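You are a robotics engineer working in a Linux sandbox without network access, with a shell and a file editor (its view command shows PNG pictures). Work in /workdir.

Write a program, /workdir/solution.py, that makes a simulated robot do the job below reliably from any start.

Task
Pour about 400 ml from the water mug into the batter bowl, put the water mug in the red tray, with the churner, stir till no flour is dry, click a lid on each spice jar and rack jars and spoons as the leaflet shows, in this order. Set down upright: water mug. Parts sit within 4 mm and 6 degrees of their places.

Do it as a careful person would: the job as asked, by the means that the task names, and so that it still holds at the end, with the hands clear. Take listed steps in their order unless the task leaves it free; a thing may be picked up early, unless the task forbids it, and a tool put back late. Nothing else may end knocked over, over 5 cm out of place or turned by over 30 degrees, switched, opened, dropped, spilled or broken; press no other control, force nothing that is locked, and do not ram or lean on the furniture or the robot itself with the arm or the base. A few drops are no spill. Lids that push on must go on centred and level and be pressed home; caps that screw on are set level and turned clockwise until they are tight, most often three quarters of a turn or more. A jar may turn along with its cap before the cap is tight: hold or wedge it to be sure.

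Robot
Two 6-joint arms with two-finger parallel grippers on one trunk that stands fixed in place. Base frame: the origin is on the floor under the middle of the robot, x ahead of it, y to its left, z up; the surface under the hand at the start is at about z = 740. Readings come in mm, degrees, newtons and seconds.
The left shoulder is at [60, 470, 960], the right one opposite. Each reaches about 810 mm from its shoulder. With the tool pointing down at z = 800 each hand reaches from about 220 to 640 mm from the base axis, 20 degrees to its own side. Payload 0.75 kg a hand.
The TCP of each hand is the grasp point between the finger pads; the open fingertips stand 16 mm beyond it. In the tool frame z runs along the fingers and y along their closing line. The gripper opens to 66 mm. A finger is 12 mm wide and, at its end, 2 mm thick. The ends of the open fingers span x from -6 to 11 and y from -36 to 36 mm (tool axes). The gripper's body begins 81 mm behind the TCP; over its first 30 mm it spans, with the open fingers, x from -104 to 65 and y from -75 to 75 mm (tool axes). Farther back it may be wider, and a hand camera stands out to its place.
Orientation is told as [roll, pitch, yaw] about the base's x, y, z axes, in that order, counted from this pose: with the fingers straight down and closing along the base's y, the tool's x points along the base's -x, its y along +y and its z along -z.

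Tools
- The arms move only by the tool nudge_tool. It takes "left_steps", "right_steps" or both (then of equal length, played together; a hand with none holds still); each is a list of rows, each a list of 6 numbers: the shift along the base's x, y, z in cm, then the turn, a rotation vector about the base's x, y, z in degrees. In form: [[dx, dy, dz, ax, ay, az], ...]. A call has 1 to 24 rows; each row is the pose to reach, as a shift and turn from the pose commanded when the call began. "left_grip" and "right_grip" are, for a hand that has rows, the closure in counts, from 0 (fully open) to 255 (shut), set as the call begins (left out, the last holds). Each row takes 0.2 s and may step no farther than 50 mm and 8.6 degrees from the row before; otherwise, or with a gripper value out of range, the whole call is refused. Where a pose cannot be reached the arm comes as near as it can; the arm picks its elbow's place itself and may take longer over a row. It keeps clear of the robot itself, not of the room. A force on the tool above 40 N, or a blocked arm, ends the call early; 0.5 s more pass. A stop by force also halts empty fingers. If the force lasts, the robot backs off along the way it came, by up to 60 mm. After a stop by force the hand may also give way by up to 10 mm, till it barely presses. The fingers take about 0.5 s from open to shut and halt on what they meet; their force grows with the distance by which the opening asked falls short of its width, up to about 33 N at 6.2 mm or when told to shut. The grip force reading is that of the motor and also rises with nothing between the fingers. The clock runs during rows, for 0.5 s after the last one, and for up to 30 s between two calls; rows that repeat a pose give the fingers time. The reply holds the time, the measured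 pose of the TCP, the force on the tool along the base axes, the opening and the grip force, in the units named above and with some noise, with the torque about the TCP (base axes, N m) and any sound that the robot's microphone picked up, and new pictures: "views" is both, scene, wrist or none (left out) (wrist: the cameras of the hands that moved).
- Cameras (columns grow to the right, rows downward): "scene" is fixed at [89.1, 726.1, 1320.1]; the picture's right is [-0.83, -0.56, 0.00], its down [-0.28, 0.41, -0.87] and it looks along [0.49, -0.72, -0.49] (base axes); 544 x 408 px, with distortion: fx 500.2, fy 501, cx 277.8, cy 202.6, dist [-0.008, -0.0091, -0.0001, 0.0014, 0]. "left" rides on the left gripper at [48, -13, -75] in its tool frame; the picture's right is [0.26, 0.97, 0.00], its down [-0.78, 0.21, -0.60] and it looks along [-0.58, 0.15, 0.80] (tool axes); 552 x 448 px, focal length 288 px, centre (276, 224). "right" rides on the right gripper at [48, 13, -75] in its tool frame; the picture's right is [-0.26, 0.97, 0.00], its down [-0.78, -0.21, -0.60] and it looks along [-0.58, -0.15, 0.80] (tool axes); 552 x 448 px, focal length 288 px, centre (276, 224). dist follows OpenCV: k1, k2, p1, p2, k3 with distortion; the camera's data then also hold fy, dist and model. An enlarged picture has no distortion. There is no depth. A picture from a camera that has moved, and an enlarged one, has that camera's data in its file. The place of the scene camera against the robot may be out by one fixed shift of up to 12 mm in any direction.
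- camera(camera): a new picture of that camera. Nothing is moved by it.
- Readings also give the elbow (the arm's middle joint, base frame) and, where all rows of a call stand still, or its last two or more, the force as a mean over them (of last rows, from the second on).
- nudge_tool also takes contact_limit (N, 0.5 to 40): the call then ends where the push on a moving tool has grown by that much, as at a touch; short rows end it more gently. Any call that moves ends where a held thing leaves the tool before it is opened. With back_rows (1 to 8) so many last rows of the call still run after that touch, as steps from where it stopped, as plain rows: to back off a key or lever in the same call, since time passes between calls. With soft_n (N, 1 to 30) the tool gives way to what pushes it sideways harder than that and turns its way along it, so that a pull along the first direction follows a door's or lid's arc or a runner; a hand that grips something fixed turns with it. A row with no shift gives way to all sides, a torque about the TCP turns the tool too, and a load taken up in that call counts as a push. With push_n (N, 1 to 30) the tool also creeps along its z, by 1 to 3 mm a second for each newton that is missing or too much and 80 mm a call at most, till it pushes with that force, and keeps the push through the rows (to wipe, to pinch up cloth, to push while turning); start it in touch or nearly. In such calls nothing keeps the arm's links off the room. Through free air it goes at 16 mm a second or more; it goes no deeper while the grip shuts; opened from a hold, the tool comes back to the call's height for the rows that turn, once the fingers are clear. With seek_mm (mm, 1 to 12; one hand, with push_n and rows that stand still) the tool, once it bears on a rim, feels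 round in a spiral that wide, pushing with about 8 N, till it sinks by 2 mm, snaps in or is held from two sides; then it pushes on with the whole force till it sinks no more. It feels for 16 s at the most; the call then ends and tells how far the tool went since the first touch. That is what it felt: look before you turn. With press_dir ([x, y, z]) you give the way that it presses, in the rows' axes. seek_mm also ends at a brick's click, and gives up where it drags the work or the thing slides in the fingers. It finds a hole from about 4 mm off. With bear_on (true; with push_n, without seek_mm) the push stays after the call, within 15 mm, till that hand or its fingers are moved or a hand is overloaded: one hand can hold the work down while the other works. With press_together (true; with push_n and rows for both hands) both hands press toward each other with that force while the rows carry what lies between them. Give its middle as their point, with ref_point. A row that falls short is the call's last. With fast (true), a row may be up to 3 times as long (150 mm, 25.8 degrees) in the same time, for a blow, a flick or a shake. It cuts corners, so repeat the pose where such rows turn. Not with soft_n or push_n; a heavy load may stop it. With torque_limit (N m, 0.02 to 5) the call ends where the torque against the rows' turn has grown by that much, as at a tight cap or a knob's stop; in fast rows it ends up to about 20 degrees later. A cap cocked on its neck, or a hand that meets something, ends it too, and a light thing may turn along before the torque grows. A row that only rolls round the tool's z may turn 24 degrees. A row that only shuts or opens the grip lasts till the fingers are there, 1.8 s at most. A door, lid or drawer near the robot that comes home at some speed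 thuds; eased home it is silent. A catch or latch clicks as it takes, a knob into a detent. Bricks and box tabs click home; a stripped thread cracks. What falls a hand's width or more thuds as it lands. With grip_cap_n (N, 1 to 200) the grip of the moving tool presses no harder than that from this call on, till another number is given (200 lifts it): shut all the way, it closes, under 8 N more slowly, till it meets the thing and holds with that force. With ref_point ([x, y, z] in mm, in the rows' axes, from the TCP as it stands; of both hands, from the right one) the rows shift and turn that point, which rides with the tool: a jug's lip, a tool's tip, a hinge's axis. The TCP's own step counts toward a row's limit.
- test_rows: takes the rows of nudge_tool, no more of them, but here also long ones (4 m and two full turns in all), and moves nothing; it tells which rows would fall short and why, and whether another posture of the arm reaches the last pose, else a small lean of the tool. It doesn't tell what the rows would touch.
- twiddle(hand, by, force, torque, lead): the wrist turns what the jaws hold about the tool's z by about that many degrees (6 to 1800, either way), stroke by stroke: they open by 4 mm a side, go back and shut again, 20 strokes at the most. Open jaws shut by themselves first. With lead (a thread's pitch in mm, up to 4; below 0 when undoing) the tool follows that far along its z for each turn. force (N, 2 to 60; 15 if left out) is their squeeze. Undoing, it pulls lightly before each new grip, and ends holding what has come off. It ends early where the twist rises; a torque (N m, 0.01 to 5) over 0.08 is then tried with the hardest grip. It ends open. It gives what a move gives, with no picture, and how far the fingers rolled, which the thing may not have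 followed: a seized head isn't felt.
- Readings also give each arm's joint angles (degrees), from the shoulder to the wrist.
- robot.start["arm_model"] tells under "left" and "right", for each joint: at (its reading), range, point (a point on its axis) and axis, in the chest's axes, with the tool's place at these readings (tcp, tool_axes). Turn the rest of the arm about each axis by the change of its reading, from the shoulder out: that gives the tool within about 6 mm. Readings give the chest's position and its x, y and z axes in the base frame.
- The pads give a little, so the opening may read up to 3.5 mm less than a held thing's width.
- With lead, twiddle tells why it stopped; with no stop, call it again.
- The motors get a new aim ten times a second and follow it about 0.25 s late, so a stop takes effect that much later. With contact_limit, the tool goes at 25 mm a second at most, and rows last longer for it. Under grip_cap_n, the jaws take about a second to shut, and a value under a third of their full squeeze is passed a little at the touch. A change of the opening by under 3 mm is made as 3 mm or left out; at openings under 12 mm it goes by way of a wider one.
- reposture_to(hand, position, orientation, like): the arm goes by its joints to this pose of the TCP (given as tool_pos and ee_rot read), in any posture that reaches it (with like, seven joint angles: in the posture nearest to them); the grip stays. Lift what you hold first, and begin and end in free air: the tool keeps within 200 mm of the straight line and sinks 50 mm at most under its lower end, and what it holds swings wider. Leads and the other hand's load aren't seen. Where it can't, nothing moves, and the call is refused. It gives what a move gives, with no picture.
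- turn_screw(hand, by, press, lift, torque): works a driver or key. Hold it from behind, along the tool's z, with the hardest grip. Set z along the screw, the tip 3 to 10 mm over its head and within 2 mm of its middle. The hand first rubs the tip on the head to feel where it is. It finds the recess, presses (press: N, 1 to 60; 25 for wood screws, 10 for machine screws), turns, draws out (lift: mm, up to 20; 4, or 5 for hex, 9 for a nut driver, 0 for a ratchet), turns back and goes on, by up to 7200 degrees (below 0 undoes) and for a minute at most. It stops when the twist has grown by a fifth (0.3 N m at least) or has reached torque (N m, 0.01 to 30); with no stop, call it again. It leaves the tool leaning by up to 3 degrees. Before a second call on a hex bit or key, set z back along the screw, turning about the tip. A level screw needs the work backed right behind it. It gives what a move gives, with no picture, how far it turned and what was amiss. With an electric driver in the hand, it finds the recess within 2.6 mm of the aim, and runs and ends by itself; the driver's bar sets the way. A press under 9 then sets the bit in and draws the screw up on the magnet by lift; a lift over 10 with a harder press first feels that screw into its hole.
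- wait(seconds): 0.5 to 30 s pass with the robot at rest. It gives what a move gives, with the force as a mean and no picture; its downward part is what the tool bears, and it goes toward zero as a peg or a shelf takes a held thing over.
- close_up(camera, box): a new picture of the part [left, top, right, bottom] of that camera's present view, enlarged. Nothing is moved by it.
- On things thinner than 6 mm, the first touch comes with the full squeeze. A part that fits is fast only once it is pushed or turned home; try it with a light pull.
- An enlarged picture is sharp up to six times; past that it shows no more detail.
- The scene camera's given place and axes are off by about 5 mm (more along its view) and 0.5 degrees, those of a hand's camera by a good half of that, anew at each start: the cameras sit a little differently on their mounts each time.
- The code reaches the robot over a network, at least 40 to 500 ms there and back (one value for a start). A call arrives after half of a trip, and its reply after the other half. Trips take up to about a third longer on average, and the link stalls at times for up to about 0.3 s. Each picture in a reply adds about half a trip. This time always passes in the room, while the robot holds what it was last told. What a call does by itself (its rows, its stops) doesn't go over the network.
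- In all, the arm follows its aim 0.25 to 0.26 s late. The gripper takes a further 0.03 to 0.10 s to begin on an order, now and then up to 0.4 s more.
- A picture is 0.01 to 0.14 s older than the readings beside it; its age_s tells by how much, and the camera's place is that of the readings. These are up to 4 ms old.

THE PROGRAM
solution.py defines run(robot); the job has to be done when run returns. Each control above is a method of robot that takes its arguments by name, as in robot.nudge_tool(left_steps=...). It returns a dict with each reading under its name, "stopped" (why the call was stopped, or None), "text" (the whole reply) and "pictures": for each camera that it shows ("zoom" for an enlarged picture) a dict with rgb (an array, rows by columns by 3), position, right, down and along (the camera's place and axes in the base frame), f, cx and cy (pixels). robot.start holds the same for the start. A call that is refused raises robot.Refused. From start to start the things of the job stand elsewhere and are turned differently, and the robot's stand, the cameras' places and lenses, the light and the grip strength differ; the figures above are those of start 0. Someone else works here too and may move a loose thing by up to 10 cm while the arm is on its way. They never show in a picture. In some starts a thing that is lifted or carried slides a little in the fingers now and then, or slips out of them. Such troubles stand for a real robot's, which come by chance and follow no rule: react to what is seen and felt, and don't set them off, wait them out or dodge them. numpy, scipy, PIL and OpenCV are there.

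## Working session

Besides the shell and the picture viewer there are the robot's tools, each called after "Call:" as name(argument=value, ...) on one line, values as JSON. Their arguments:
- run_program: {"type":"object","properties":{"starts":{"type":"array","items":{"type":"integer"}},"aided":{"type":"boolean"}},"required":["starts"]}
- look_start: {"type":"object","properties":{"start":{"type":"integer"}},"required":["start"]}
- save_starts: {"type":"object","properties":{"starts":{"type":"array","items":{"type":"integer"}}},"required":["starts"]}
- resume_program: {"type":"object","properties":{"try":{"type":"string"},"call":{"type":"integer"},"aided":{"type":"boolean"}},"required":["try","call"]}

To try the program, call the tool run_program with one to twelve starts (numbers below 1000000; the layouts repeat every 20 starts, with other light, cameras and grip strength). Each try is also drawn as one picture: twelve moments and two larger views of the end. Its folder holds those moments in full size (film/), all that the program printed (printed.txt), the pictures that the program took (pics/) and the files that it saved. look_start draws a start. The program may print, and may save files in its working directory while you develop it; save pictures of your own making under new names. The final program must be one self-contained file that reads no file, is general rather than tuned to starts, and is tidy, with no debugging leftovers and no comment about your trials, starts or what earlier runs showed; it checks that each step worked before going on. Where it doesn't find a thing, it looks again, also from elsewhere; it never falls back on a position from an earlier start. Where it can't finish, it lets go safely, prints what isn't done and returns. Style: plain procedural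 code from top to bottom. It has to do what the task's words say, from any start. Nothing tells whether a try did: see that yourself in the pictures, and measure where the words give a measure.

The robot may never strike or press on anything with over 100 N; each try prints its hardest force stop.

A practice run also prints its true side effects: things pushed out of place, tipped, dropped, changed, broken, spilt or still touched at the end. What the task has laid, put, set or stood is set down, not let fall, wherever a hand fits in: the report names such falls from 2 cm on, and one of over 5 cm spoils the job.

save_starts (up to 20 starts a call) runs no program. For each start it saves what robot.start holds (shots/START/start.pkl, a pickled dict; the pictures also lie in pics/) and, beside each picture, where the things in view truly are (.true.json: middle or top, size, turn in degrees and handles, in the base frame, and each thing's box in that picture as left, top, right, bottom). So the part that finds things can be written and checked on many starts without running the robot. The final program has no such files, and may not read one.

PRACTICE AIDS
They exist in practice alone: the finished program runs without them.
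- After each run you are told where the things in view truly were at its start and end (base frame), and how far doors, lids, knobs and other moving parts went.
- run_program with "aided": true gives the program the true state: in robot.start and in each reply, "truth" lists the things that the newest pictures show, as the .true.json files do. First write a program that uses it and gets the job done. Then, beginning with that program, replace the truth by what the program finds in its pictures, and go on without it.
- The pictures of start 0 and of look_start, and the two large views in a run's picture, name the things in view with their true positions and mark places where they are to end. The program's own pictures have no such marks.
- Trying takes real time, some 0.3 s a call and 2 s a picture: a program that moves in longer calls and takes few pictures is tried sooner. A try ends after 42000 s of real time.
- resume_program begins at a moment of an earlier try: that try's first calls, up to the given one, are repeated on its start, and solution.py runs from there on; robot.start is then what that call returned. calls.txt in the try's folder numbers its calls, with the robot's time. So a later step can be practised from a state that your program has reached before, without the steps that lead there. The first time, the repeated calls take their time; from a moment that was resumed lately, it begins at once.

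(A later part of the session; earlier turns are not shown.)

```bash
cd /workdir; cat parts/c_view.py parts/e_plan.py
```

```text
# ---------------------------------------------------------------- pictures

# Colours as log(R/G), log(B/G) and log(G), each less the table's, then the spread in brightness.
COLOURS = {
    'turmeric': (0.47, -1.13, -0.1, 0.5), 'chilli': (1.1, -0.13, -0.93, 0.5), 'mustard': (0.35, 0.05, -1.1, 0.45),
    'salt': (0.17, 0.15, 0.28, 0.2), 'cumin': (0.37, -0.23, -0.48, 0.35), 'coriander': (0.07, -0.45, -0.27, 0.4),
    'steel': (0.19, 0.11, -0.1, 0.7), 'china': (0.19, 0.16, 0.0, 0.5), 'teak': (0.59, -0.45, -0.75, 0.7),
    'mug': (0.19, 0.10, -0.8, 0.5), 'flour': (0.22, -0.04, 0.22, 0.3), 'wood': (0.54, -0.31, -0.45, 0.6),
    'rim': (0.19, 0.11, -0.3, 1.3), 'red': (1.28, -0.17, -1.1, 0.5), 'table': (0.0, 0.0, -0.1, 0.9),
}
GLINT = (0.19, 0.12, 0.3)
SPICES = ('turmeric', 'chilli', 'mustard', 'salt', 'cumin', 'coriander')
SEARCH_AREA = np.array([[180.0, -740.0], [850.0, 620.0]])
FINGER = np.array([[x, y, z] for z, half, inner, outer in ((16, 6, 0, 2), (-25, 13, 0, 18), (-62, 24, 1, 32))
                   for x in (-half, half) for y in (inner, outer)], float)


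def camera_pose(view, errors=None):
    """Place and axes of a hand camera, its mounting error included."""
    arm = state.arms[view.hand]
    errors = arm.errors if errors is None else errors
    point, axes = tool_pose(view.hand, view.q, errors)
    return point + axes @ (arm.mount[0] + errors[11:14]), axes @ arm.mount[1] @ turn(errors[14:17])


def project(view, points):
    seen = (points - view.place) @ view.axes
    return seen[..., :2] / np.maximum(seen[..., 2:], 1) * view.f + view.centre


def back_project(view, pixels, height):
    rays = np.c_[(pixels - view.centre) / view.f, np.ones(len(pixels))] @ view.axes.T
    return view.place + rays * ((TABLE + height - view.place[2]) / np.minimum(rays[:, 2], -0.05))[:, None]


def sample(image, pixels):
    grid = np.clip(pixels - 0.5, -10, 5000).astype(np.float32).reshape(len(pixels), -1, 2)
    values = cv2.remap(image, grid, None, cv2.INTER_LINEAR, borderMode=cv2.BORDER_CONSTANT)
    return values.reshape(pixels.shape[:-1] + image.shape[2:])


def hide(view, points, margin):
    """Leave the outline of these points out of a view's usable part."""
    hull = cv2.convexHull(np.clip(project(view, points), -5000, 5000).astype(np.int32))
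    cv2.fillConvexPoly(view.free, hull, 0)
    cv2.polylines(view.free, [hull], True, 0, 2 * margin)


def finger_points(gap, side):
    return (FINGER + [0, gap / 2, 0]) * [1, side, 1]


def blank_view(hand, q, lens):
    """A hand camera's view without its picture; `free` marks the pixels that fingers and load leave."""
    arm = state.arms[hand]
    view = Record(hand=hand, q=q, f=lens['f'], centre=np.array([lens['cx'], lens['cy']]), sightings=[])
    view.place, view.axes = camera_pose(view)
    view.free = np.pad(np.ones(np.array(lens['rgb'].shape[:2]) - 6, np.float32), 3)
    point, axes = tool_pose(hand, q)
    for side in (-1, 1):
        hide(view, point + finger_points(arm.gap, side) @ axes.T, 10)
    view.past_fingers = view.free.copy()
    for part in BULK[arm.load.kind] if arm.load else ():
        hide(view, point + to_world(arm.grasp, part_points(*part)) @ axes.T, 8)
    return view


def shows(view, points):
    return (sample(view.free, project(view, points)) > 0.99) & ((points - view.place) @ view.axes[:, 2] > 30)


def make_view(hand, picture):
    arm = state.arms[hand]
    axes = camera_axes(picture) @ arm.mount[1].T
    view = blank_view(hand, nominal_joints(hand, picture['position'] - axes @ arm.mount[0], axes, arm.q), picture)
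    view.rgb = cv2.GaussianBlur(picture['rgb'].astype(np.float32), (0, 0), 0.6)
    logs = np.log(view.rgb + 4)
    view.colour = np.dstack([logs[..., 0] - logs[..., 1], logs[..., 2] - logs[..., 1], logs[..., 1]])
    spots = project(view, table_grid(8))
    seen = sample(view.colour, spots)[sample(view.free, spots) > 0.99]
    green = seen[(seen[:, 0] < -0.07) & (seen[:, 1] < -0.04) & (seen[:, 1] > -0.45) & (seen[:, 2] > 3.9)]
    if len(green) > 40:
        arm.table_colour = np.median(green, axis=0)
    view.colour -= arm.table_colour
    view.colour[view.rgb.min(2) > 225] = GLINT
    return view


def table_grid(step):
    return np.stack(np.meshgrid(*[np.arange(a, b, step) for a, b in SEARCH_AREA.T], [TABLE], indexing='ij'), -1)[:, :, 0]


def likeness(colours, name):
    """How well colours match a named one, from 0 to 1."""
    a, b, brightness, spread = COLOURS[name]
    tolerance = 0.06 + 0.25 * np.hypot(a, b)
    return np.exp(-((colours[..., 0] - a) ** 2 + (colours[..., 1] - b) ** 2) / tolerance ** 2
                  - ((colours[..., 2] - brightness) / spread) ** 2 / 2).astype(np.float32)


# ------------------------------------------------------------- calibration

# Joint offsets, base shift, base tilt, camera shift and camera turn.
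ERROR_SPREAD = np.array([0.7, 0.7, 0.7, 2, 2, 3, 6, 6, 6, 0.3, 0.3, 2, 2, 2, 0.3, 0.3, 0.3])


def camera_slopes(view):
    """How the camera shifts and turns (radians) with each of its arm's errors."""
    def change(errors):
        place, axes = camera_pose(view, errors)
        spin = axes @ view.axes.T
        return np.r_[place, spin[2, 1], spin[0, 2], spin[1, 0]]
    return slopes(change, state.arms[view.hand].errors, 0.01)[1]


def round_blobs(view):
    """The free-standing jar-sized patches of a view: middle pixel, height and colour number."""
    mask = ((view.colour[..., 0] > 0.1) | (view.colour[..., 1] < -0.3)) * view.free
    mask = cv2.morphologyEx(mask.astype(np.uint8), cv2.MORPH_OPEN, np.ones((3, 3)))
    blobs = []
    for contour in cv2.findContours(mask, cv2.RETR_EXTERNAL, cv2.CHAIN_APPROX_NONE)[0]:
        pixels = contour[:, 0] + 0.5
        if cv2.contourArea(contour) < max(120, 0.85 * cv2.contourArea(cv2.convexHull(contour))) \
                or sample(view.free, pixels + 2 * unit(pixels - pixels.mean(0))).min() < 0.5:
            continue
        colour = np.median(sample(view.colour, 0.6 * pixels + 0.4 * pixels.mean(0)), axis=0)
        name = max(SPICES + ('steel',), key=lambda name: likeness(colour, name))
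        pale = name in ('salt', 'steel')
        height = 14.5 if pale else 25.0
        middle, sides, _ = cv2.minAreaRect(back_project(view, pixels, height)[:, :2].astype(np.float32))
        if np.all((middle > SEARCH_AREA[0]) & (middle < SEARCH_AREA[1])) and 38 < min(sides) < 60 \
                and max(sides) < (min(sides) + 6 if pale else 105) and unit(view.place - at(middle, height))[2] > 0.55:
            blobs.append(np.r_[project(view, at(middle, height)), height, 6 if pale else SPICES.index(name)])
    return np.array(blobs).reshape(-1, 4)


def calibrate_roughly(views):
    """Fit both arms' errors so that the blobs of all views fall on each other."""
    found = [(view, blobs) for view, blobs in ((view, round_blobs(view)) for view in views) if len(blobs)]
    if len(found) < 6:
        raise Trouble('too little was seen to calibrate the cameras')
    colour = np.concatenate([blobs[:, 3] for _, blobs in found])
    first, second = np.where(np.triu(colour[:, None] == colour, 1))
    prior = np.tile(ERROR_SPREAD, 2) ** -2
    for width in (45, 35, 28, 22, 17, 13, 10, 8, 6, 5, 4, 4):
        places, shifts = [], []
        for view, blobs in found:
            points = back_project(view, blobs[:, :2], blobs[:, 2])
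            rays, twist = (points - view.place)[:, :, None], camera_slopes(view)
            moves = twist[:3] + np.cross(twist[3:], rays, axisa=0, axisb=1, axisc=1)
            shift = np.zeros((len(points), 2, 34))
            shift[:, :, error_slice(view.hand)] = (moves - rays * moves[:, 2:] / rays[:, 2:])[:, :2]
            places.append(points[:, :2])
            shifts.append(shift)
        places, shifts = np.concatenate(places), np.concatenate(shifts)
        gaps = places[first] - places[second]
        misfit = (length(gaps) / width) ** 2
        weight = np.where(colour[first] < 6, 1 / (1 + misfit) ** 2, np.exp(-misfit)) / (2 * width + 10)
        rows = (shifts[first] - shifts[second]).reshape(-1, 34)
        weighted = rows.T * np.repeat(weight, 2)
        pull = weighted @ gaps.ravel() + prior * all_errors()
        adjust_errors(-np.linalg.solve(weighted @ rows + np.diag(prior), pull), views)


def error_slice(hand):
    return slice(0, 17) if hand == 'left' else slice(17, 34)


def all_errors():
    return np.r_[state.arms['left'].errors, state.arms['right'].errors]


def adjust_errors(step, views):
    for hand, arm in state.arms.items():
        arm.errors = arm.errors + step[error_slice(hand)]
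    for view in views:
        view.place, view.axes = camera_pose(view)


# ------------------------------------------------------------- keeping clear

# Boxes round the rail, the bracket, the camera and the wrist: x from, x to, half width, z from, z to.
HAND_BOXES = ((-36, 36, 75, -111, -81), (-104, -36, 32, -125, -81), (38, 65, 26, -88, -62), (-40, 40, 42, -215, -111))
HAND_POINTS = np.array([(x, y, z) for x0, x1, half, z0, z1 in HAND_BOXES
                        for x in np.linspace(x0, x1, 4) for y in np.linspace(-half, half, 2 + half // 12)
                        for z in np.linspace(z0, z1, 2 + (z1 - z0) // 40)])
FINGER_POINTS = np.array([FINGER[k:k + 4] + t * (FINGER[k + 4:k + 8] - FINGER[k:k + 4])
                          for k in (0, 4) for t in np.linspace(0, 1, 6)]).reshape(-1, 3)
STAND_FRONT = 190.0


def arm_points(hand, path, gap):
    """Points on the hand and forearm, and points on the fingers, all along a path."""
    local = np.concatenate([(FINGER_POINTS + [0, gap / 2, 0]) * [1, side, 1] for side in (-1, 1)])
    body, fingers = [], []
    for q in path:
        point, axes = tool_pose(hand, q)
        body += [point + HAND_POINTS @ axes.T, np.linspace(*links(hand, q)[:2], 8) - 45 * UP]
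        fingers.append(point + local @ axes.T)
    return np.concatenate(body), np.concatenate(fingers)


def clearance(points, things):
    """The least distance of points from these things, the leaflet behind the rack and the robot's stand."""
    least = np.maximum(points[:, 0] - STAND_FRONT + 30, points[:, 2] - TABLE - 130).min()
    if state.leaflet:
        x, y, z = to_local(state.leaflet, points).T
        least = min(least, np.max([(LEAFLET_LEAN * z - x - 4) * 0.92, abs(y) - LEAFLET_HALF - 3, z - LEAFLET_HEIGHT], axis=0).min())
    points = points[points[:, 2] < TABLE + MUG_HEIGHT + 40]
    for thing in things if len(points) else ():
        x, y, z = to_local(thing, points).T
        for x0, x1, y0, y1, margin, top in BULK[thing.kind]:
            across, above = box_distance(x, y, x0, x1, y0, y1) - margin, z - top
            least = min(least, np.where((across > 0) & (above > 0), np.hypot(across, above), np.maximum(across, above)).min())
    return least


def path_clearance(hand, path):
    """The least distance of an arm and its load from anything, the table included."""
    arm = state.arms[hand]
    points = list(arm_points(hand, path, arm.gap))
    if arm.load:
        load = to_world(arm.grasp, bulk_points(arm.load))
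        points += [point + load @ axes.T for point, axes in (tool_pose(hand, q) for q in path)]
    points = np.concatenate(points)
    return min(clearance(points, known_things()), points[:, 2].min() - TABLE)


def raised(hand, q, height):
    """The same hand pose lifted to a height, and drawn in as far as that takes."""
    point, axes = tool_pose(hand, q)
    if height <= point[2] - TABLE:
        return q
    for back in range(0, 200, 15):
        lifted = joints_for(hand, at(point, height) - back * direction(azimuth_to(hand, point)), axes)
        if within_limits(lifted):
            return lifted
    return q


def forward(axes):
    """The heading at right angles to the closing line, away from the hand's camera."""
    return heading(np.cross(axes[:, 1], UP))


def squared(hand, point, axes):
    """Tool axes turned about the vertical to face away from the shoulder."""
    return rot_z(azimuth_to(hand, point) - forward(axes)) @ axes


def travel(hand, goal):
    """Go to a joint pose by the lowest way that keeps clear. The mug goes slowly and stays upright."""
    arm = state.arms[hand]
    other = OTHER[hand]
    if SIDE[other] * tool_pose(other)[0][1] > -380 and state.arms[other].load is not the('mug'):
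        park(other)
    if arm.adrift:
        fix_aim(hand, *arm.aim)
    with_mug = arm.load is the('mug')
    need = 30 if with_mug else 22
    need_at_ends = min(need, path_clearance(hand, [arm.q, goal]) - 2)
    far = with_mug or apart(tool_pose(hand)[0], tool_pose(hand, goal)[0]) > 120

    def room(*corners):
        return path_clearance(hand, np.concatenate([np.linspace(a, b, 2 + int(abs(a - b).max() / 4))
                                                    for a, b in zip(corners, corners[1:])]))

    ways = []
    for height in (0, 130, 165, 200, 240, 275, 310)[far:]:
        tops = [raised(hand, q, height) for q in (arm.q, goal)]
        if with_mug:
            tops[1:1] = [joints_for(hand, point, squared(hand, point, axes))
                         for point, axes in (tool_pose(hand, q) for q in tops)]
        at_ends = min(room(arm.q, tops[0]), room(tops[-1], goal)) - need_at_ends
        ways.append((min(at_ends + 2, room(*tops) - (need if height else need_at_ends)), tops + [goal]))
        if ways[-1][0] > 0:
            break
    for corner in max(ways, key=lambda way: way[0])[1]:
        if abs(corner - arm.q).max() > 0.7:
            swing(hand, corner, 0.45 if with_mug else 1.0)


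def park(hand):
    """Go up and aside, clear of the table's things and of the other arm."""
    swing(hand, raised(hand, state.arms[hand].q, 260))
    swing(hand, joints_for(hand, SHOULDER[hand] + [280, -SIDE[hand] * 30, 90], tool_axes(0)))


def strain(q):
    """How awkward a posture is for fine work."""
    if not within_limits(q) or abs(q[3]) > 80:
        return np.inf
    return (q[3] / 45) ** 2 + (q[5] / 120) ** 2 + max(0, 48 - q[2]) / 7 + max(0, q[1] - 60) / 4 + max(0, 12 - abs(q[4])) / 3


# ----------------------------------------------------------------- looking

SURVEY = {  # reach, azimuth, height, tilt, roll
    'right': [(350, 25, 310, 20, 90), (330, 35, 230, -25, 60), (380, 20, 270, -25, 30), (410, 40, 230, -15, 15),
              (400, 35, 340, 5, 0), (330, 5, 320, -25, 0), (440, -5, 260, -5, -15), (270, 45, 250, 30, -45),
              (390, 45, 340, 10, -105), (480, 25, 250, 35, -135)],
    'left': [(510, -55, 360, 10, -150), (450, -50, 240, 10, -135), (370, -35, 260, 30, -135), (490, -65, 270, 35, -105),
             (420, -50, 300, -15, -30), (460, -15, 330, 25, 0), (270, -15, 300, 10, 30), (430, -35, 250, -25, 60),
             (450, -15, 240, 40, 105), (500, 0, 300, 30, 150)],
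}
WANTED_SHARE = {'rack': 0.55, 'churner': 0.6, 'bowl': 0.85, 'tray': 0.75}


def take_view(hand):
    """A picture from a hand at rest."""
    return make_view(hand, command(hand, [state.arms[hand].aim_q], views='wrist')['pictures'][hand])


def enlarge(view, point, radius):
    """An enlarged picture of the part of a view round a point."""
    half = radius * view.f / ((point - view.place) @ view.axes[:, 2])
    box = np.clip(project(view, point) + [[-half], [half]], 0, view.free.shape[::-1])
    try:
        reply = state.robot.close_up(camera=view.hand, box=[int(side) for side in box.ravel()])
    except state.robot.Refused:
        return view
    return make_view(view.hand, reply['pictures']['zoom'])


def survey_views(swerve):
    """Pictures of the whole table from the empty hands, with all poses swung aside by an angle."""
    views = []
    for hand in SIDE:
        park(hand)
    for hand, poses in SURVEY.items():
        if not state.arms[hand].load:
            set_gap(hand, FULL_GAP)
            for reach, azimuth, height, tilt, roll in poses:
                point = at(SHOULDER[hand] + reach * direction(azimuth + swerve), height)
                swing(hand, joints_for(hand, point, tool_axes(azimuth + swerve, tilt, roll)))
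                views.append(take_view(hand))
            park(hand)
    return views


def survey():
    """Calibrate the arms and find everything, with more pictures as long as something is missing."""
    views = []
    for swerve in (0, -12, 10):
        views += survey_views(swerve)
        calibrate(views)
        if state.leaflet and len(known_things()) == len(state.things):
            break
    for thing in known_things():
        thing.home = Record(origin=thing.origin, axes=thing.axes)


def eye_pose(hand, target, distance, azimuth, tilt, roll=0):
    """Joint readings that put a point into the free middle of the hand's picture."""
    axes = tool_axes(azimuth, tilt, roll)
    return joints_for(hand, target - axes @ [48 - 0.31 * distance, 0, 0.95 * distance - 75], axes)


def views_round(place):
    """Three pictures of the table round a place, from the nearer empty hand."""
    hand = min(SIDE, key=lambda hand: apart(SHOULDER[hand], place) + 999 * bool(state.arms[hand].load))
    if not state.arms[hand].load:
        set_gap(hand, FULL_GAP)
    views = []
    for roll in (-65, 0, 65):
        poses = [eye_pose(hand, at(place, 30), 350, azimuth_to(hand, place), tilt, roll) for tilt in range(-15, 60, 12)]
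        for q in [q for q in poses if strain(q) < 4 and path_clearance(hand, [q]) > 30][:1]:
            travel(hand, q)
            views.append(take_view(hand))
    return views


def move_contents(support, before):
    """What stands in the rack or the tray has gone along with it."""
    for thing in known_things():
        if thing.support is support:
            thing.origin, thing.axes = to_world(support, to_local(before, thing.origin)), support.axes @ before.axes.T @ thing.axes
            loosen(thing, 3, 3)


def find_in(views):
    before = [posed(thing, thing.origin, thing.axes) for thing in state.things]
    found = place_things(views) if views else []
    for thing in found:
        loosen(thing, 20, 20)
        move_contents(thing, before[thing.number])
    for shift in (8, 2) if found else ():
        for view in views:
            view.sightings = [fit for thing in found for fit in sightings_of(thing, [view], shift)]
        absorb(views)
    for thing in found:
        if not thing.home or (thing.kind == 'rack' and apart(thing.origin, thing.home.origin) > 50):
            thing.home = Record(origin=thing.origin, axes=thing.axes)


def find_lost():
    """Look for what is lost: first where it last was, then all over the table. The rest is 'missing'."""
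    for thing in state.things:
        if thing.status == 'lost' and thing.home:
            find_in(views_round(thing.origin))
    for swerve in (5, -8):
        if any(thing.status == 'lost' for thing in state.things):
            find_in(survey_views(swerve))
    for thing in state.things:
        if thing.status == 'lost':
            thing.status = 'missing'


def measure(view, target):
    """Refine a thing's place by a view. False if it does not show about where it was thought to be."""
    view.sightings = []
    if target.kind == 'bowl':
        clarity, place = match_rim([enlarge(view, at(target.origin, BOWL_HEIGHT), 115)], target.origin, 18, 1)
        if clarity < 2.5:
            return False
        target.origin = place
    else:
        fits = [sight(view, target, (8, 8, 1, 0, 0, 5), reaches) for reaches in ((6, 4, 3), (20, 10, 5, 3))]
        fit = max(filter(convincing, fits), key=lambda fit: fit.match, default=None)
        if not fit:
            return False
        jump = apart(fit.origin, target.origin)
        target.origin, target.axes = at(fit.origin, target.origin[2] - TABLE), fit.axes
        loosen(target, max(0.7, jump), 0.3 if jump < 2 else 3)
        view.sightings = [fit]
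    for thing in known_things(target):
        if not thing.support:
            view.sightings += [fit for fit in sightings_of(thing, [view], 3) if apart(fit.origin, thing.origin) < 2.5]
    absorb([view])
    return True


def vantages(hand, target, point, axes):
    """Joint poses near a working pose from which a thing shows well, the best first."""
    arm = state.arms[hand]
    view = blank_view(hand, arm.q, arm.lens)
    tilt = np.degrees(np.arccos(-axes[2, 2]))
    edges = to_world(target, np.concatenate([piece[1] for piece in outline(target, 300 * UP)]))
    choices = []
    for steeper in (0,) if tilt < 15 else np.arange(0, tilt + 1, 14):
        turned = turn(steeper * unit(np.cross(UP, axes[:, 2]))) @ axes
        for x, y, z in product((0, -22, -50, 30), (0, -60, 60, -120, 120), (-85, -110, -145, -190, -250)):
            eye = point + turned @ [x, y, z]
            view.q = joints_for(hand, eye, turned)
            if strain(view.q) < 7:
                view.place, view.axes = camera_pose(view)
                share = min(in_sight(view, target, edges).mean() / WANTED_SHARE.get(target.kind, 0.95), 1)
                slant = max(0, 0.8 - unit(view.place - edges.mean(0))[2])
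                choices.append((length(eye - point) / 120 + abs(y) / 100 + steeper / 50 + 6 * slant - 5 * share, view.q))
    tried = []
    for _, q in sorted(choices, key=lambda choice: choice[0]):
        eye = tool_pose(hand, q)[0]
        if all(length(eye - other) > 50 for other in tried) and path_clearance(hand, [q]) > 14:
            tried.append(eye)
            yield q


def lose(thing):
    thing.status = 'lost'
    raise Trouble('the %s is not where it was' % thing.name)


def measure_from(hand, target, poses):
    """Measure a thing from the first of these joint poses, and from the next if it does not show."""
    was = target.origin
    for q in islice(poses, 2):
        travel(hand, q)
        if measure(take_view(hand), target):
            break
    else:
        lose(target)
    if apart(was, target.origin) > 15:
        raise Trouble('the %s has moved' % target.name)


def inspect(hand, target, point, axes):
    """Measure a thing from near a working pose."""
    measure_from(hand, target, vantages(hand, target, point, axes))


def watch(hand, target):
    """Measure a thing from afar, out of the other hand's way."""
    def easiest(swerve):
        poses = [(distance / 150 + tilt / 15, eye_pose(hand, at(target.origin, 70), distance,
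                                                       azimuth_to(hand, target.origin) + swerve, tilt))
                 for distance, tilt in product((380, 440, 500, 560), range(12, 50, 6))]
        return min(poses, key=lambda pose: pose[0] + strain(pose[1]) + 99 * (path_clearance(hand, [pose[1]]) < 30))[1]

    measure_from(hand, target, map(easiest, (0, 18)))
```

```bash
cd /workdir; cat parts/d_things.py
```

```text
# ------------------------------------------------------------------ things
# A thing's frame has its origin under its middle. Its x runs along a handle or
# a shaft; the rack's x runs toward the spoon slots and its y toward the back.
# The leaflet's origin is at the middle of its front edge, with x toward the back.

LID_RADIUS, LID_HEIGHT = 23.95, 14.5
JAR_RADIUS, JAR_HEIGHT = 21.0, 58.0
SPICE_RADIUS, SPICE_HEIGHT = 19.0, 42.7
CAPPED_HEIGHT = 61.0
MUG_RIM, MUG_HEIGHT = 42.3, 129.0
MUG_HANDLE = np.array([(50.0, 113), (56, 113), (62, 112), (69, 108), (73, 99), (73, 85), (73, 72), (73, 59)])  # x and height
BOWL_RIM, BOWL_HEIGHT = 92.0, 81.0
RACK_TOP, RACK_FLOOR = 28.0, 14.0
TRAY_FLOOR = 5.0
SHAFT_HEIGHT = 15.5
LEAFLET_HALF, LEAFLET_HEIGHT, LEAFLET_LEAN = 215.0, 275.0, 0.42
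HOLES = {name: np.array([-119.0 + 64 * (n % 3), 40.0 - 68 * (n // 3)]) for n, name in enumerate(SPICES)}
LABEL = np.array([26.4, 6.1, 0])
SLOTS = (np.array([74.5, 0.0]), np.array([128.0, 0.0]))
CHURNER_ENDS = {-1: ((-114, 9), (-104, 15.5)), 1: ((114, 13), (111, 15.5))}  # rings: x and radius
SPOON_RIM = np.array([[-59, 0, 13.5], [-56, 11, 14.3], [-46.5, 19, 14.3], [-35, 22.5, 14.3], [-24, 23, 14.2], [-12, 20, 15.5],
                      [-2, 14, 18], [10, 10.7, 22.5], [25, 8.8, 26.7], [40, 7.7, 30], [54, 6.7, 33.3], [60, 0, 34]])

# Patches that make up the look of each kind from above: weight, colour (None: the thing's own),
# height, a core box (x from, x to, half width) and the range of distances from that box.
PATCHES = {
    'leaflet': [(1, 'china', 2, 2, 16, LEAFLET_HALF, 0, 1), (-1, 'china', 2, -14, -3, LEAFLET_HALF, 0, 1)],
    'rack': [(1, 'teak', 25, -155, 155, 68, 0, 1), (-1, 'teak', 25, -159, 159, 72, 6, 18)],
    'tray': [(1, 'red', 3, -30, 30, 30, 0, 20), (-1, 'red', 3, -30, 30, 30, 28, 38)],
    'bowl': [(0.6, 'flour', 14, 0, 0, 0, 0, 42), (-0.3, 'flour', 14, 0, 0, 0, 60, 75),
             (-0.8, 'table', 80, 0, 0, 0, 87, 92), (0.8, 'table', 80, 0, 0, 0, 95, 100)],
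    'mug': [(1, 'mug', 128, 0, 0, 0, 0, 37), (-1, 'mug', 128, 0, 0, 0, 46, 54)],
    'churner': [(0.8, 'wood', 15, -80, 80, 0, 0, 6), (-0.8, 'wood', 15, -100, 100, 0, 20, 26)]
    + [patch for x in (-99, 99) for patch in ((-0.3, 'table', 15, x, x, 0, 0, 14), (0.3, 'table', 15, x, x, 0, 19, 24))],
    'jar': [(1, None, 34, 0, 0, 0, 0, 17), (-1, None, 34, 0, 0, 0, 33, 41)],
    'spoon': [(0.5, 'china', 12, -30, -25, 0, 0, 19), (0.5, 'china', 26, 12, 50, 0, 0, 5),
              (-0.5, 'china', 12, -34, -25, 0, 27, 33), (-0.5, 'china', 26, 20, 52, 0, 13, 19)],
}
for kind, top in (('lid', LID_HEIGHT), ('capped', CAPPED_HEIGHT)):
    PATCHES[kind] = [(1, 'steel', top, 0, 0, 0, 0, 21), (-1, 'steel', top, 0, 0, 0, 27, 33),
                     (-0.2, 'table', top, 0, 0, 0, 0, 21), (0.2, 'table', top, 0, 0, 0, 27, 33)]
SEARCH_TURNS = {'leaflet': np.arange(-24, 25, 1.5), 'rack': np.arange(-120, -59, 2), 'tray': np.arange(0, 90, 6),
                'churner': np.arange(0, 180, 2), 'spoon': np.arange(0, 360, 5)}
# Room that each kind takes up: core box (x from, x to, y from, y to), margin round it, height.
BULK = {
    'rack': [(-159, 47, -72, 72, 0, RACK_TOP), (47, 159, -72, 72, 0, 20)],
    'tray': [(-44, 44, -44, 44, 14, 10)], 'bowl': [(0, 0, 0, 0, BOWL_RIM, BOWL_HEIGHT)],
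    'mug': [(0, 0, 0, 0, MUG_RIM, MUG_HEIGHT), (0, 76, 0, 0, 6, 121)],
    'churner': [(-105, 105, 0, 0, 9, 25), (-99, -99, 0, 0, 16, 31), (92, 99, 0, 0, 16, 31)],
    'jar': [(0, 0, 0, 0, JAR_RADIUS, JAR_HEIGHT)], 'capped': [(0, 0, 0, 0, LID_RADIUS, CAPPED_HEIGHT)],
    'lid': [(0, 0, 0, 0, LID_RADIUS, LID_HEIGHT)],
    'spoon': [(-36, -24, 0, 0, 23, 18), (0, 52, 0, 0, 8, 36)],
}
EDGE_NOISE = {'lid': 0.3, 'capped': 0.4, 'rack': 0.4, 'mug': 0.6, 'jar': 0.7, 'spoon': 0.9, 'tray': 1.2, 'churner': 1.2}
# Blur moves all edges of a thing out or in together, so that part of a misfit counts little.
BLUR_SHARE = 0.8
CELL = 2.5


def to_world(thing, points):
    return thing.origin + np.asarray(points, float) @ thing.axes.T


def to_local(thing, points):
    return (points - thing.origin) @ thing.axes


def yaw_of(thing):
    return heading(thing.axes[:, 0])


def things_of(kind):
    return [thing for thing in state.things if thing.kind == kind]


def the(name):
    return next(thing for thing in state.things if thing.name == name)


def known_things(*but):
    return [thing for thing in state.things if thing.status == 'known' and not any(thing is other for other in but)]


def posed(thing, origin, axes):
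    """A stand-in for a thing in another pose."""
    return Record(**{**vars(thing), 'origin': origin, 'axes': axes})


def part_points(x0, x1, y0, y1, margin, top):
    around = np.array([direction(angle) for angle in range(0, 360, 45)])
    return np.concatenate([np.array([x, y, z]) + margin * around for x in np.linspace(x0, x1, 1 + int((x1 - x0) / 30 + 0.9))
                           for y in np.linspace(y0, y1, 1 + int((y1 - y0) / 30 + 0.9)) for z in (0, top)])


def bulk_points(thing):
    """Points on the foot and the top of a thing, in its frame."""
    return np.concatenate([part_points(*part) for part in BULK[thing.kind]])


def box_distance(x, y, x0, x1, y0, y1):
    return np.hypot(x - np.clip(x, x0, x1), y - np.clip(y, y0, y1))


def side_distance(thing, points):
    """Distance of points from a thing as seen from above."""
    local = to_local(thing, points)
    return np.min([box_distance(local[..., 0], local[..., 1], *part[:4]) - part[4] for part in BULK[thing.kind]], 0)


def plan_view(views, colour, height):
    """How much each table cell looks like a colour at this height, over all views."""
    grid = table_grid(CELL) + height * UP
    total, seen = np.zeros(grid.shape[:2]), np.zeros(grid.shape[:2])
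    for view in views:
        pixels, rays = project(view, grid), view.place - grid
        weight = sample(view.free, pixels) * np.clip(2.5 * unit(rays)[..., 2] - 1, 0, 1)
        total += weight * sample(likeness(view.colour, colour), pixels)
        seen += weight
    return total / (seen + 0.1)


def search(thing, views, ruled_out):
    """The best match for a thing on the table, outside the known ones: score, place and yaw."""
    grid = table_grid(CELL)
    room = np.ones(grid.shape[:2], bool)
    for place in ruled_out:
        room &= length(grid - at(place, 0)) > 30
    if state.leaflet:
        local = to_local(state.leaflet, grid)
        room &= (local[..., 0] < -10) | (abs(local[..., 1]) > LEAFLET_HALF + 10)
    for other in known_things():
        if other is not thing.support and other.support is not thing:
            room &= side_distance(other, grid) > 8
    patches = PATCHES[thing.kind]
    maps = {key: plan_view(views, key[0] or thing.name, key[1]) for key in {patch[1:3] for patch in patches}}
    reach = max(max(-patch[3], patch[4]) + patch[5] + patch[7] for patch in patches)
    x, y = np.mgrid[-reach // CELL:1 - -reach // CELL, -reach // CELL:1 - -reach // CELL] * CELL
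    best = (-9, None, 0)
    for yaw in SEARCH_TURNS.get(thing.kind, [0]):
        u, v, _ = np.tensordot(rot_z(-yaw), [x, y, 0 * x], 1)
        kernels = dict.fromkeys(maps, 0)
        for weight, colour, height, x0, x1, half, inner, outer in patches:
            gap = box_distance(u, v, x0, x1, -half, half)
            patch = (gap >= inner) & (gap <= outer)
            kernels[colour, height] = kernels[colour, height] + weight * patch / patch.sum()
        score = room * sum(cv2.filter2D(maps[key], -1, kernels[key], borderType=cv2.BORDER_CONSTANT) for key in maps)
        cell = np.unravel_index(score.argmax(), score.shape)
        if score[cell] > best[0]:
            best = (score[cell], grid[cell], yaw)
    return best


# ---------------------------------------------------------------- outlines
# An outline is a list of pieces: colour inside, points, their tangents and outward directions.

def arc(colour, radius, height, angles, centre=(0, 0)):
    out = np.array([direction(angle) for angle in angles])
    return colour, np.r_[centre, height] + radius * out, np.cross(UP, out), out


def line(colour, start, end, out, count):
    start, end = np.array(start, float), np.array(end, float)
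    points = np.linspace(start, end, count + 2)[1:-1]
    return colour, points, np.tile(unit(end - start), (count, 1)), np.tile(np.array(out, float), (count, 1))


def rod(colour, start, end, radius, eye, count):
    """Both sides of a round bar as seen from the eye."""
    start, end = np.array(start, float), np.array(end, float)
    along = unit(end - start)
    toward = eye - start - along * ((eye - start) @ along)
    sine = min(radius / length(toward), 0.9)
    outs = [sine * unit(toward) + s * np.sqrt(1 - sine ** 2) * np.cross(along, unit(toward)) for s in (1, -1)]
    return [line(colour, start + radius * out, end + radius * out, out, count) for out in outs]


def round_end(colour, rings, end, eye):
    """The tip of a turned shaft that lies along x, as seen from the eye."""
    points = np.array([(x, radius * np.cos(a), SHAFT_HEIGHT + radius * np.sin(a))
                       for x, radius in rings for a in np.radians(np.arange(0, 360, 5))])
    ray = unit(points.mean(0) - eye)
    aside = unit(np.cross(ray, (end, 0, 0)))
    outs = np.array([np.cos(a) * np.cross(aside, ray) + np.sin(a) * aside for a in np.radians(np.linspace(-45, 45, 7))])
    return colour, points[(points @ outs.T).argmax(0)], np.cross(ray, outs), outs


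def outline(thing, eye):
    """The edges of a thing that show from the eye, all in the thing's frame."""
    around = np.arange(0, 360, 12)
    if thing.kind == 'lid':
        return [arc('steel', LID_RADIUS, LID_HEIGHT, around)]
    if thing.kind == 'bowl':
        return [arc(None, BOWL_RIM, BOWL_HEIGHT, around)]
    if thing.kind == 'capped':
        return [arc('steel', LID_RADIUS, CAPPED_HEIGHT, around)]
    if thing.kind == 'jar':
        if np.hypot(eye[0], eye[1]) < 0.3 * (eye[2] - SPICE_HEIGHT):
            return [arc(thing.name, SPICE_RADIUS, SPICE_HEIGHT, around)]
        return [arc(thing.name, SPICE_RADIUS, SPICE_HEIGHT, heading(eye) + np.linspace(105, 255, 16))] \
            + rod(thing.name, (0, 0, 24), (0, 0, 38), JAR_RADIUS, eye, 4)
    if thing.kind == 'mug':
        return [arc('rim', MUG_RIM, MUG_HEIGHT, np.arange(20, 341, 8))] + rod(None, (48, 0, 113), (68, 0, 112), 5.5, eye, 4)
    if thing.kind == 'tray':
        return [line('red', rot_z(a) @ (58, -40, 9), rot_z(a) @ (58, 40, 9), direction(a), 7) for a in range(0, 360, 90)]
    if thing.kind == 'churner':
        return rod('wood', (-84, 0, SHAFT_HEIGHT), (76, 0, SHAFT_HEIGHT), 7.5, eye, 12) \
            + [round_end('wood', rings, end, eye) for end, rings in CHURNER_ENDS.items()]
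    if thing.kind == 'spoon':
        corners = np.r_[SPOON_RIM, SPOON_RIM[-2::-1] * [1, -1, 1]]
        return [line('china', a, b, unit(np.cross(UP, b - a)), 2) for a, b in zip(corners, corners[1:])]
    pieces = [line('teak', (-159, 72, RACK_TOP), (47, 72, RACK_TOP), (0, 1, 0), 14)]
    if eye[0] > -159:
        pieces.append(line('teak', (-158.5, -72, RACK_TOP), (-158.5, 72, RACK_TOP), (-1, 0, 0), 10))
    for x, y in HOLES.values():
        a, b, c, d = np.array([x, y - 33, RACK_TOP]) + np.array([[-1, -1, 0], [1, -1, 0], [1, 1, 0], [-1, 1, 0]]) * LABEL
        pieces += [line('pale', a, b, (0, -1, 0), 5), line('pale', b, c, (1, 0, 0), 3),
                   line('pale', c, d, (0, 1, 0), 5), line('pale', d, a, (-1, 0, 0), 3)]
    return pieces


def trace(view, colour, points, tangents, outs, reach):
    """Look for an edge across each point of an outline: its pixel, the normal, and whether it was found."""
    pixels = project(view, points)
    normals = unit(project(view, points + 0.2 * tangents) - pixels)[:, ::-1] * [1, -1]
    normals *= np.sign(((project(view, points + 0.2 * outs) - pixels) * normals).sum(1))[:, None]
    steps = np.arange(-reach - 3, reach + 3.01, 0.5)
    across = pixels[:, None] + steps[:, None] * normals[:, None]
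    rgb = sample(view.rgb, across)
    contrast = np.pad(length(rgb[:, 2:] - rgb[:, :-2]), ((0, 0), (1, 1)))
    if colour:
        colours = sample(view.colour, across)
        inside = colours[..., 2] / 1.6 if colour == 'pale' else likeness(colours, colour)
        drop = inside[:, 2:-10] - inside[:, 10:-2]
    else:
        drop = contrast[:, 6:-6] / 25
    index = np.arange(len(points))
    peak = (drop * (1 - 0.4 * (steps[6:-6] / reach) ** 2)).argmax(1)
    found = drop[index, peak] > 0.2
    window = peak[:, None] + np.arange(3, 10)
    peak = window[index, contrast[index[:, None], window].argmax(1)]
    before, top, after = (contrast[index, peak + k] for k in (-1, 0, 1))
    offset = steps[peak] + 0.5 * np.clip(0.5 * (before - after) / np.minimum(before - 2 * top + after, -1e-6), -1, 1)
    edges = pixels + offset[:, None] * normals
    return edges, normals, found & (sample(view.free, edges) > 0.99)


def edge_misfit(view, points, edges, normals):
    """Pixels from projected points to their edges, and how that changes as each point moves."""
    seen = (points - view.place) @ view.axes
    slope = np.c_[normals, -(normals * seen[:, :2]).sum(1) / seen[:, 2]] * view.f / seen[:, 2:]
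    return ((project(view, points) - edges) * normals).sum(1), slope @ view.axes.T


def shows_past(view, vessel, points):
    """Which points a jar or the mug leaves in sight."""
    radius, top = BULK[vessel.kind][0][4:]
    rays = view.place - points
    nearest = ((vessel.origin - points) * rays)[..., :2].sum(-1) / np.maximum((rays[..., :2] ** 2).sum(-1), 1)
    over_top = (vessel.origin[2] + top - points[..., 2]) / np.maximum(rays[..., 2], 1)
    passing = points + np.clip(nearest, 0, np.maximum(over_top, 0))[..., None] * rays - vessel.origin
    return (over_top <= 0) | (length(passing[..., :2]) > radius + 2)


def in_sight(view, thing, points):
    """Which points of a thing show in a view, with no jar or mug in front of them."""
    shown = shows(view, points)
    for other in known_things():
        if other.kind in ('jar', 'capped', 'mug') and other.number != thing.number:
            shown &= shows_past(view, other, points)
    return shown


def sight(view, thing, spread, reaches=(8, 4, 2.5), pivot=np.zeros(3)):
    """Fit a thing's outline to one view. It may shift (mm) along its axes and turn about a pivot by about `spread`."""
    fit = Record(origin=thing.origin, axes=thing.axes, thing=thing)
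    change = np.zeros(6)
    prior = np.maximum(np.array(spread, float), 1e-3) ** -2
    for reach in reaches:
        pieces = outline(thing, to_local(fit, view.place))
        local = np.concatenate([piece[1] for piece in pieces])
        shown = in_sight(view, thing, to_world(fit, local))
        if shown.sum() < 10:
            return None
        traced = [trace(view, colour, to_world(fit, p), t @ fit.axes.T, o @ fit.axes.T, reach if colour else min(reach, 3))
                  for colour, p, t, o in pieces]
        edges, normals, found = (np.concatenate(part) for part in zip(*traced))
        found &= shown
        for _ in range(3):
            misfit, slope = edge_misfit(view, to_world(fit, local), edges, normals)
            slope = slope @ fit.axes
            rows = np.c_[slope, np.radians(np.cross(local - pivot, slope))]
            weighted = rows.T * found / (1 + (3 * misfit / reach) ** 2)
            change = change - np.linalg.solve(weighted @ rows + np.diag(prior), weighted @ misfit + prior * change)
            fit.axes = thing.axes @ turn(change[3:])
            fit.origin = to_world(thing, pivot + change[:3]) - fit.axes @ pivot
    good = found & (abs(misfit) < 0.6 + 2 * EDGE_NOISE[thing.kind])
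    fit.local, fit.edges, fit.normals = local[good], edges[good], normals[good]
    fit.shown, fit.match = shown.mean(), good.sum() / shown.sum()
    return fit


def convincing(fit):
    """The rack's labels repeat, so it has to match closely, but little of it need show."""
    match, share = {'rack': (0.85, 0.15), 'tray': (0.6, 0.3)}.get(fit and fit.thing.kind, (0.6, 0.45))
    return fit is not None and fit.match > match and fit.shown * fit.match > share


def loosen(thing, shift, yaw):
    """Forget where a thing is to within this much."""
    index = 34 + 3 * thing.number + np.arange(3)
    state.spread[index, index] += np.array([shift, shift, yaw]) ** 2


def absorb(views):
    """Refine the arms' errors and the things' places by the sightings in these views."""
    prior = np.linalg.inv(state.spread)
    moved = np.zeros(len(prior))
    jitter = np.diag(np.array([0.4] * 3 + [np.radians(0.08)] * 3) ** -2)
    for width in (8, 4, 2, 1.2):
        information, pull = prior.copy(), prior @ moved
        for view in views:
            rows, misfits, weights = [], [], []
            for fit in view.sightings:
                points = to_world(fit.thing, fit.local)
                misfit, slope = edge_misfit(view, points, fit.edges, fit.normals)
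                row = np.zeros((len(points), 6 + len(prior)))
                row[:, :6] = -np.c_[slope, np.cross(points - view.place, slope)]
                row[:, 40 + 3 * fit.thing.number:][:, :3] = \
                    np.c_[slope[:, :2], np.radians(np.cross(points - fit.thing.origin, slope)[:, 2])]
                noise = EDGE_NOISE[fit.thing.kind]
                misfit -= BLUR_SHARE * misfit.mean()
                rows.append(row - BLUR_SHARE * row.mean(0))
                misfits.append(misfit)
                weights.append(0.3 / noise ** 2 / (1 + (misfit / (width * 2 * noise)) ** 2))
            if not rows:
                continue
            rows = np.concatenate(rows)
            rows[:, 6:][:, error_slice(view.hand)] = rows[:, :6] @ camera_slopes(view)
            weighted = rows.T * np.concatenate(weights)
            square, push = weighted @ rows, weighted @ np.concatenate(misfits)
            share = square[6:, :6] @ np.linalg.inv(square[:6, :6] + jitter)
            information += square[6:, 6:] - share @ square[:6, 6:]
            pull += push[6:] - share @ push[:6]
        step = -np.linalg.solve(information, pull)
        moved += step
        adjust_errors(step, views)
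        for thing, (x, y, yaw) in zip(state.things, step[34:].reshape(-1, 3)):
            thing.origin, thing.axes = thing.origin + [x, y, 0], rot_z(yaw) @ thing.axes
    state.spread = np.linalg.inv(information)


def list_things():
    """Each thing is 'lost' till its place is 'known'; it may then be 'held', and a lid on its jar is 'used'."""
    names = [(kind, kind) for kind in ('rack', 'tray', 'bowl', 'mug', 'churner')] + [('jar', name) for name in SPICES] \
        + [('spoon', 'spoon %d' % n) for n in (1, 2)] + [('lid', 'lid %d' % n) for n in range(1, 7)]
    state.things = [Record(number=number, kind=kind, name=name, origin=at((0, 0), 0), axes=np.eye(3),
                           status='lost', support=None, home=None, snapped=False) for number, (kind, name) in enumerate(names)]


def sightings_of(thing, views, shift):
    fits = [sight(view, thing, (shift, shift, shift / 2, 0, 0, shift / 2)) for view in views
            if thing.kind != 'bowl' and unit(view.place - thing.origin)[2] > 0.5]
    return [fit for fit in fits if convincing(fit)]


def match_rim(views, origin, reach, step):
    """Search near a place for the faint rim of the glass bowl: how clearly it shows, and where the bowl stands."""
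    shifts = np.arange(-reach, reach + 0.1, step)
    places = origin + np.stack(np.meshgrid(shifts, shifts, [0]), -1).reshape(-1, 1, 3)
    outs = np.array([direction(angle) for angle in range(0, 360, 3)])
    total, count = 0, 20
    for view in views:
        rings = [places + (BOWL_RIM + out) * outs + (BOWL_HEIGHT - 2) * UP for out in (-0.7, 1.3, 3, 5)]
        rim, edge, near, far = (sample(view.rgb, project(view, ring)) for ring in rings)
        shown = shows(view, rings[1])
        total = total + ((np.minimum(length(rim - edge), 14) - np.minimum(length(near - far), 14)) * shown).sum(1)
        count = count + shown.sum(1)
    return (total / count).max(), places[(total / count).argmax(), 0]


def head_first(churner, views):
    """The churner's axes with x toward its head, the end that is fluted."""
    roughness = {}
    for end in (1, -1):
        patch = to_world(churner, [[(end * x, y, 26) for y in np.linspace(-9, 9, 19)] for x in (96, 100, 104)])
        looks = [sample(view.colour, project(view, patch))[..., 2].mean(0) for view in views
                 if shows(view, patch).all() and unit(view.place - patch[1, 9])[2] > 0.7]
        roughness[end] = np.mean([abs(np.diff(look[::2], 2)).mean() for look in looks] or [np.nan])
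    return churner.axes @ rot_z(180 if roughness[-1] > roughness[1] else 0)


def handle_first(mug, views):
    """The mug's axes with x toward its handle: a bar that differs from what lies on both its sides."""
    yaws = np.arange(0, 360, 3)
    points = mug.origin + MUG_HANDLE[:, :1] * np.array([direction(yaw) for yaw in yaws])[:, None] + MUG_HANDLE[:, 1:] * UP
    total, count = np.zeros(len(yaws)), 12
    for view in views:
        if unit(view.place - mug.origin)[2] > 0.5:
            aside = 10 * unit(np.cross(np.gradient(points, axis=1), points - view.place))
            bar, left, right = (sample(view.colour, project(view, points + k * aside)) * [3, 3, 1] for k in (0, 1, -1))
            to_left, to_right, between = np.minimum(length(np.array([bar - left, bar - right, left - right])), 0.6)
            shown = shows(view, points + aside) & shows(view, points - aside) & shows_past(view, mug, points)
            total, count = total + ((np.minimum(to_left, to_right) - between / 2) * shown).sum(1), count + shown.sum(1)
    return rot_z(yaws[(total / count).argmax()])


def guesses(thing, views):
    """Places and axes that a lost thing may have. Jars hide much of a rack that is in use."""
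    ruled_out, in_use = [], thing.kind == 'rack' and thing.home
    if in_use:
        yield thing.origin, thing.axes
    for _ in range(3):
        score, place, yaw = search(thing, views, ruled_out)
        if score < (0.1 if in_use else 0.22):
            return
        ruled_out.append(place)
        yield place, rot_z(yaw)


def place_things(views):
    """Search the views for all lost things. Gives those that were found."""
    lost = [thing for thing in state.things if thing.status == 'lost']
    for thing in lost:
        if thing.kind == 'spoon' and thing.home:
            thing.support = the('rack')
        if thing.kind == 'bowl' and thing.home:
            clarity, place = match_rim([view for view in views if unit(view.place - thing.origin)[2] > 0.7][:3]
                                       or views[:1], thing.origin, 110, 2)
            if clarity > 1.8:
                thing.origin, thing.status = place, 'known'
                continue
        for place, axes in guesses(thing, views):
            trial = posed(thing, place, axes)
            if thing.support and side_distance(thing.support, place) < 0:
                trial.origin = at(place, RACK_FLOOR if thing.support.kind == 'rack' else TRAY_FLOOR)
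            else:
                trial.support = None
            if thing.kind == 'mug':
                trial.axes = handle_first(trial, views)
            if thing.kind == 'bowl' or sightings_of(trial, views, 8):
                thing.origin, thing.support, thing.status = trial.origin, trial.support, 'known'
                thing.axes = head_first(trial, views) if thing.kind == 'churner' else trial.axes
                break
    return [thing for thing in lost if thing.status == 'known']


def find_leaflet(views):
    state.leaflet = None
    score, place, yaw = search(Record(kind='leaflet', support=None), views, [])
    if score > 0.3:
        state.leaflet = Record(origin=place, axes=rot_z(yaw))


def calibrate(views):
    """Find all things in the survey and fit the arms' errors and the places to it."""
    calibrate_roughly(views)
    for _ in range(2):
        list_things()
        find_leaflet(views)
        place_things(views)
        for shift in (8, 2):
            state.spread = np.diag(np.r_[np.tile(ERROR_SPREAD, 2), np.full(3 * len(state.things), 20)] ** 2)
            for view in views:
                view.sightings = [fit for thing in known_things() for fit in sightings_of(thing, [view], shift)]
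            absorb(views)
```

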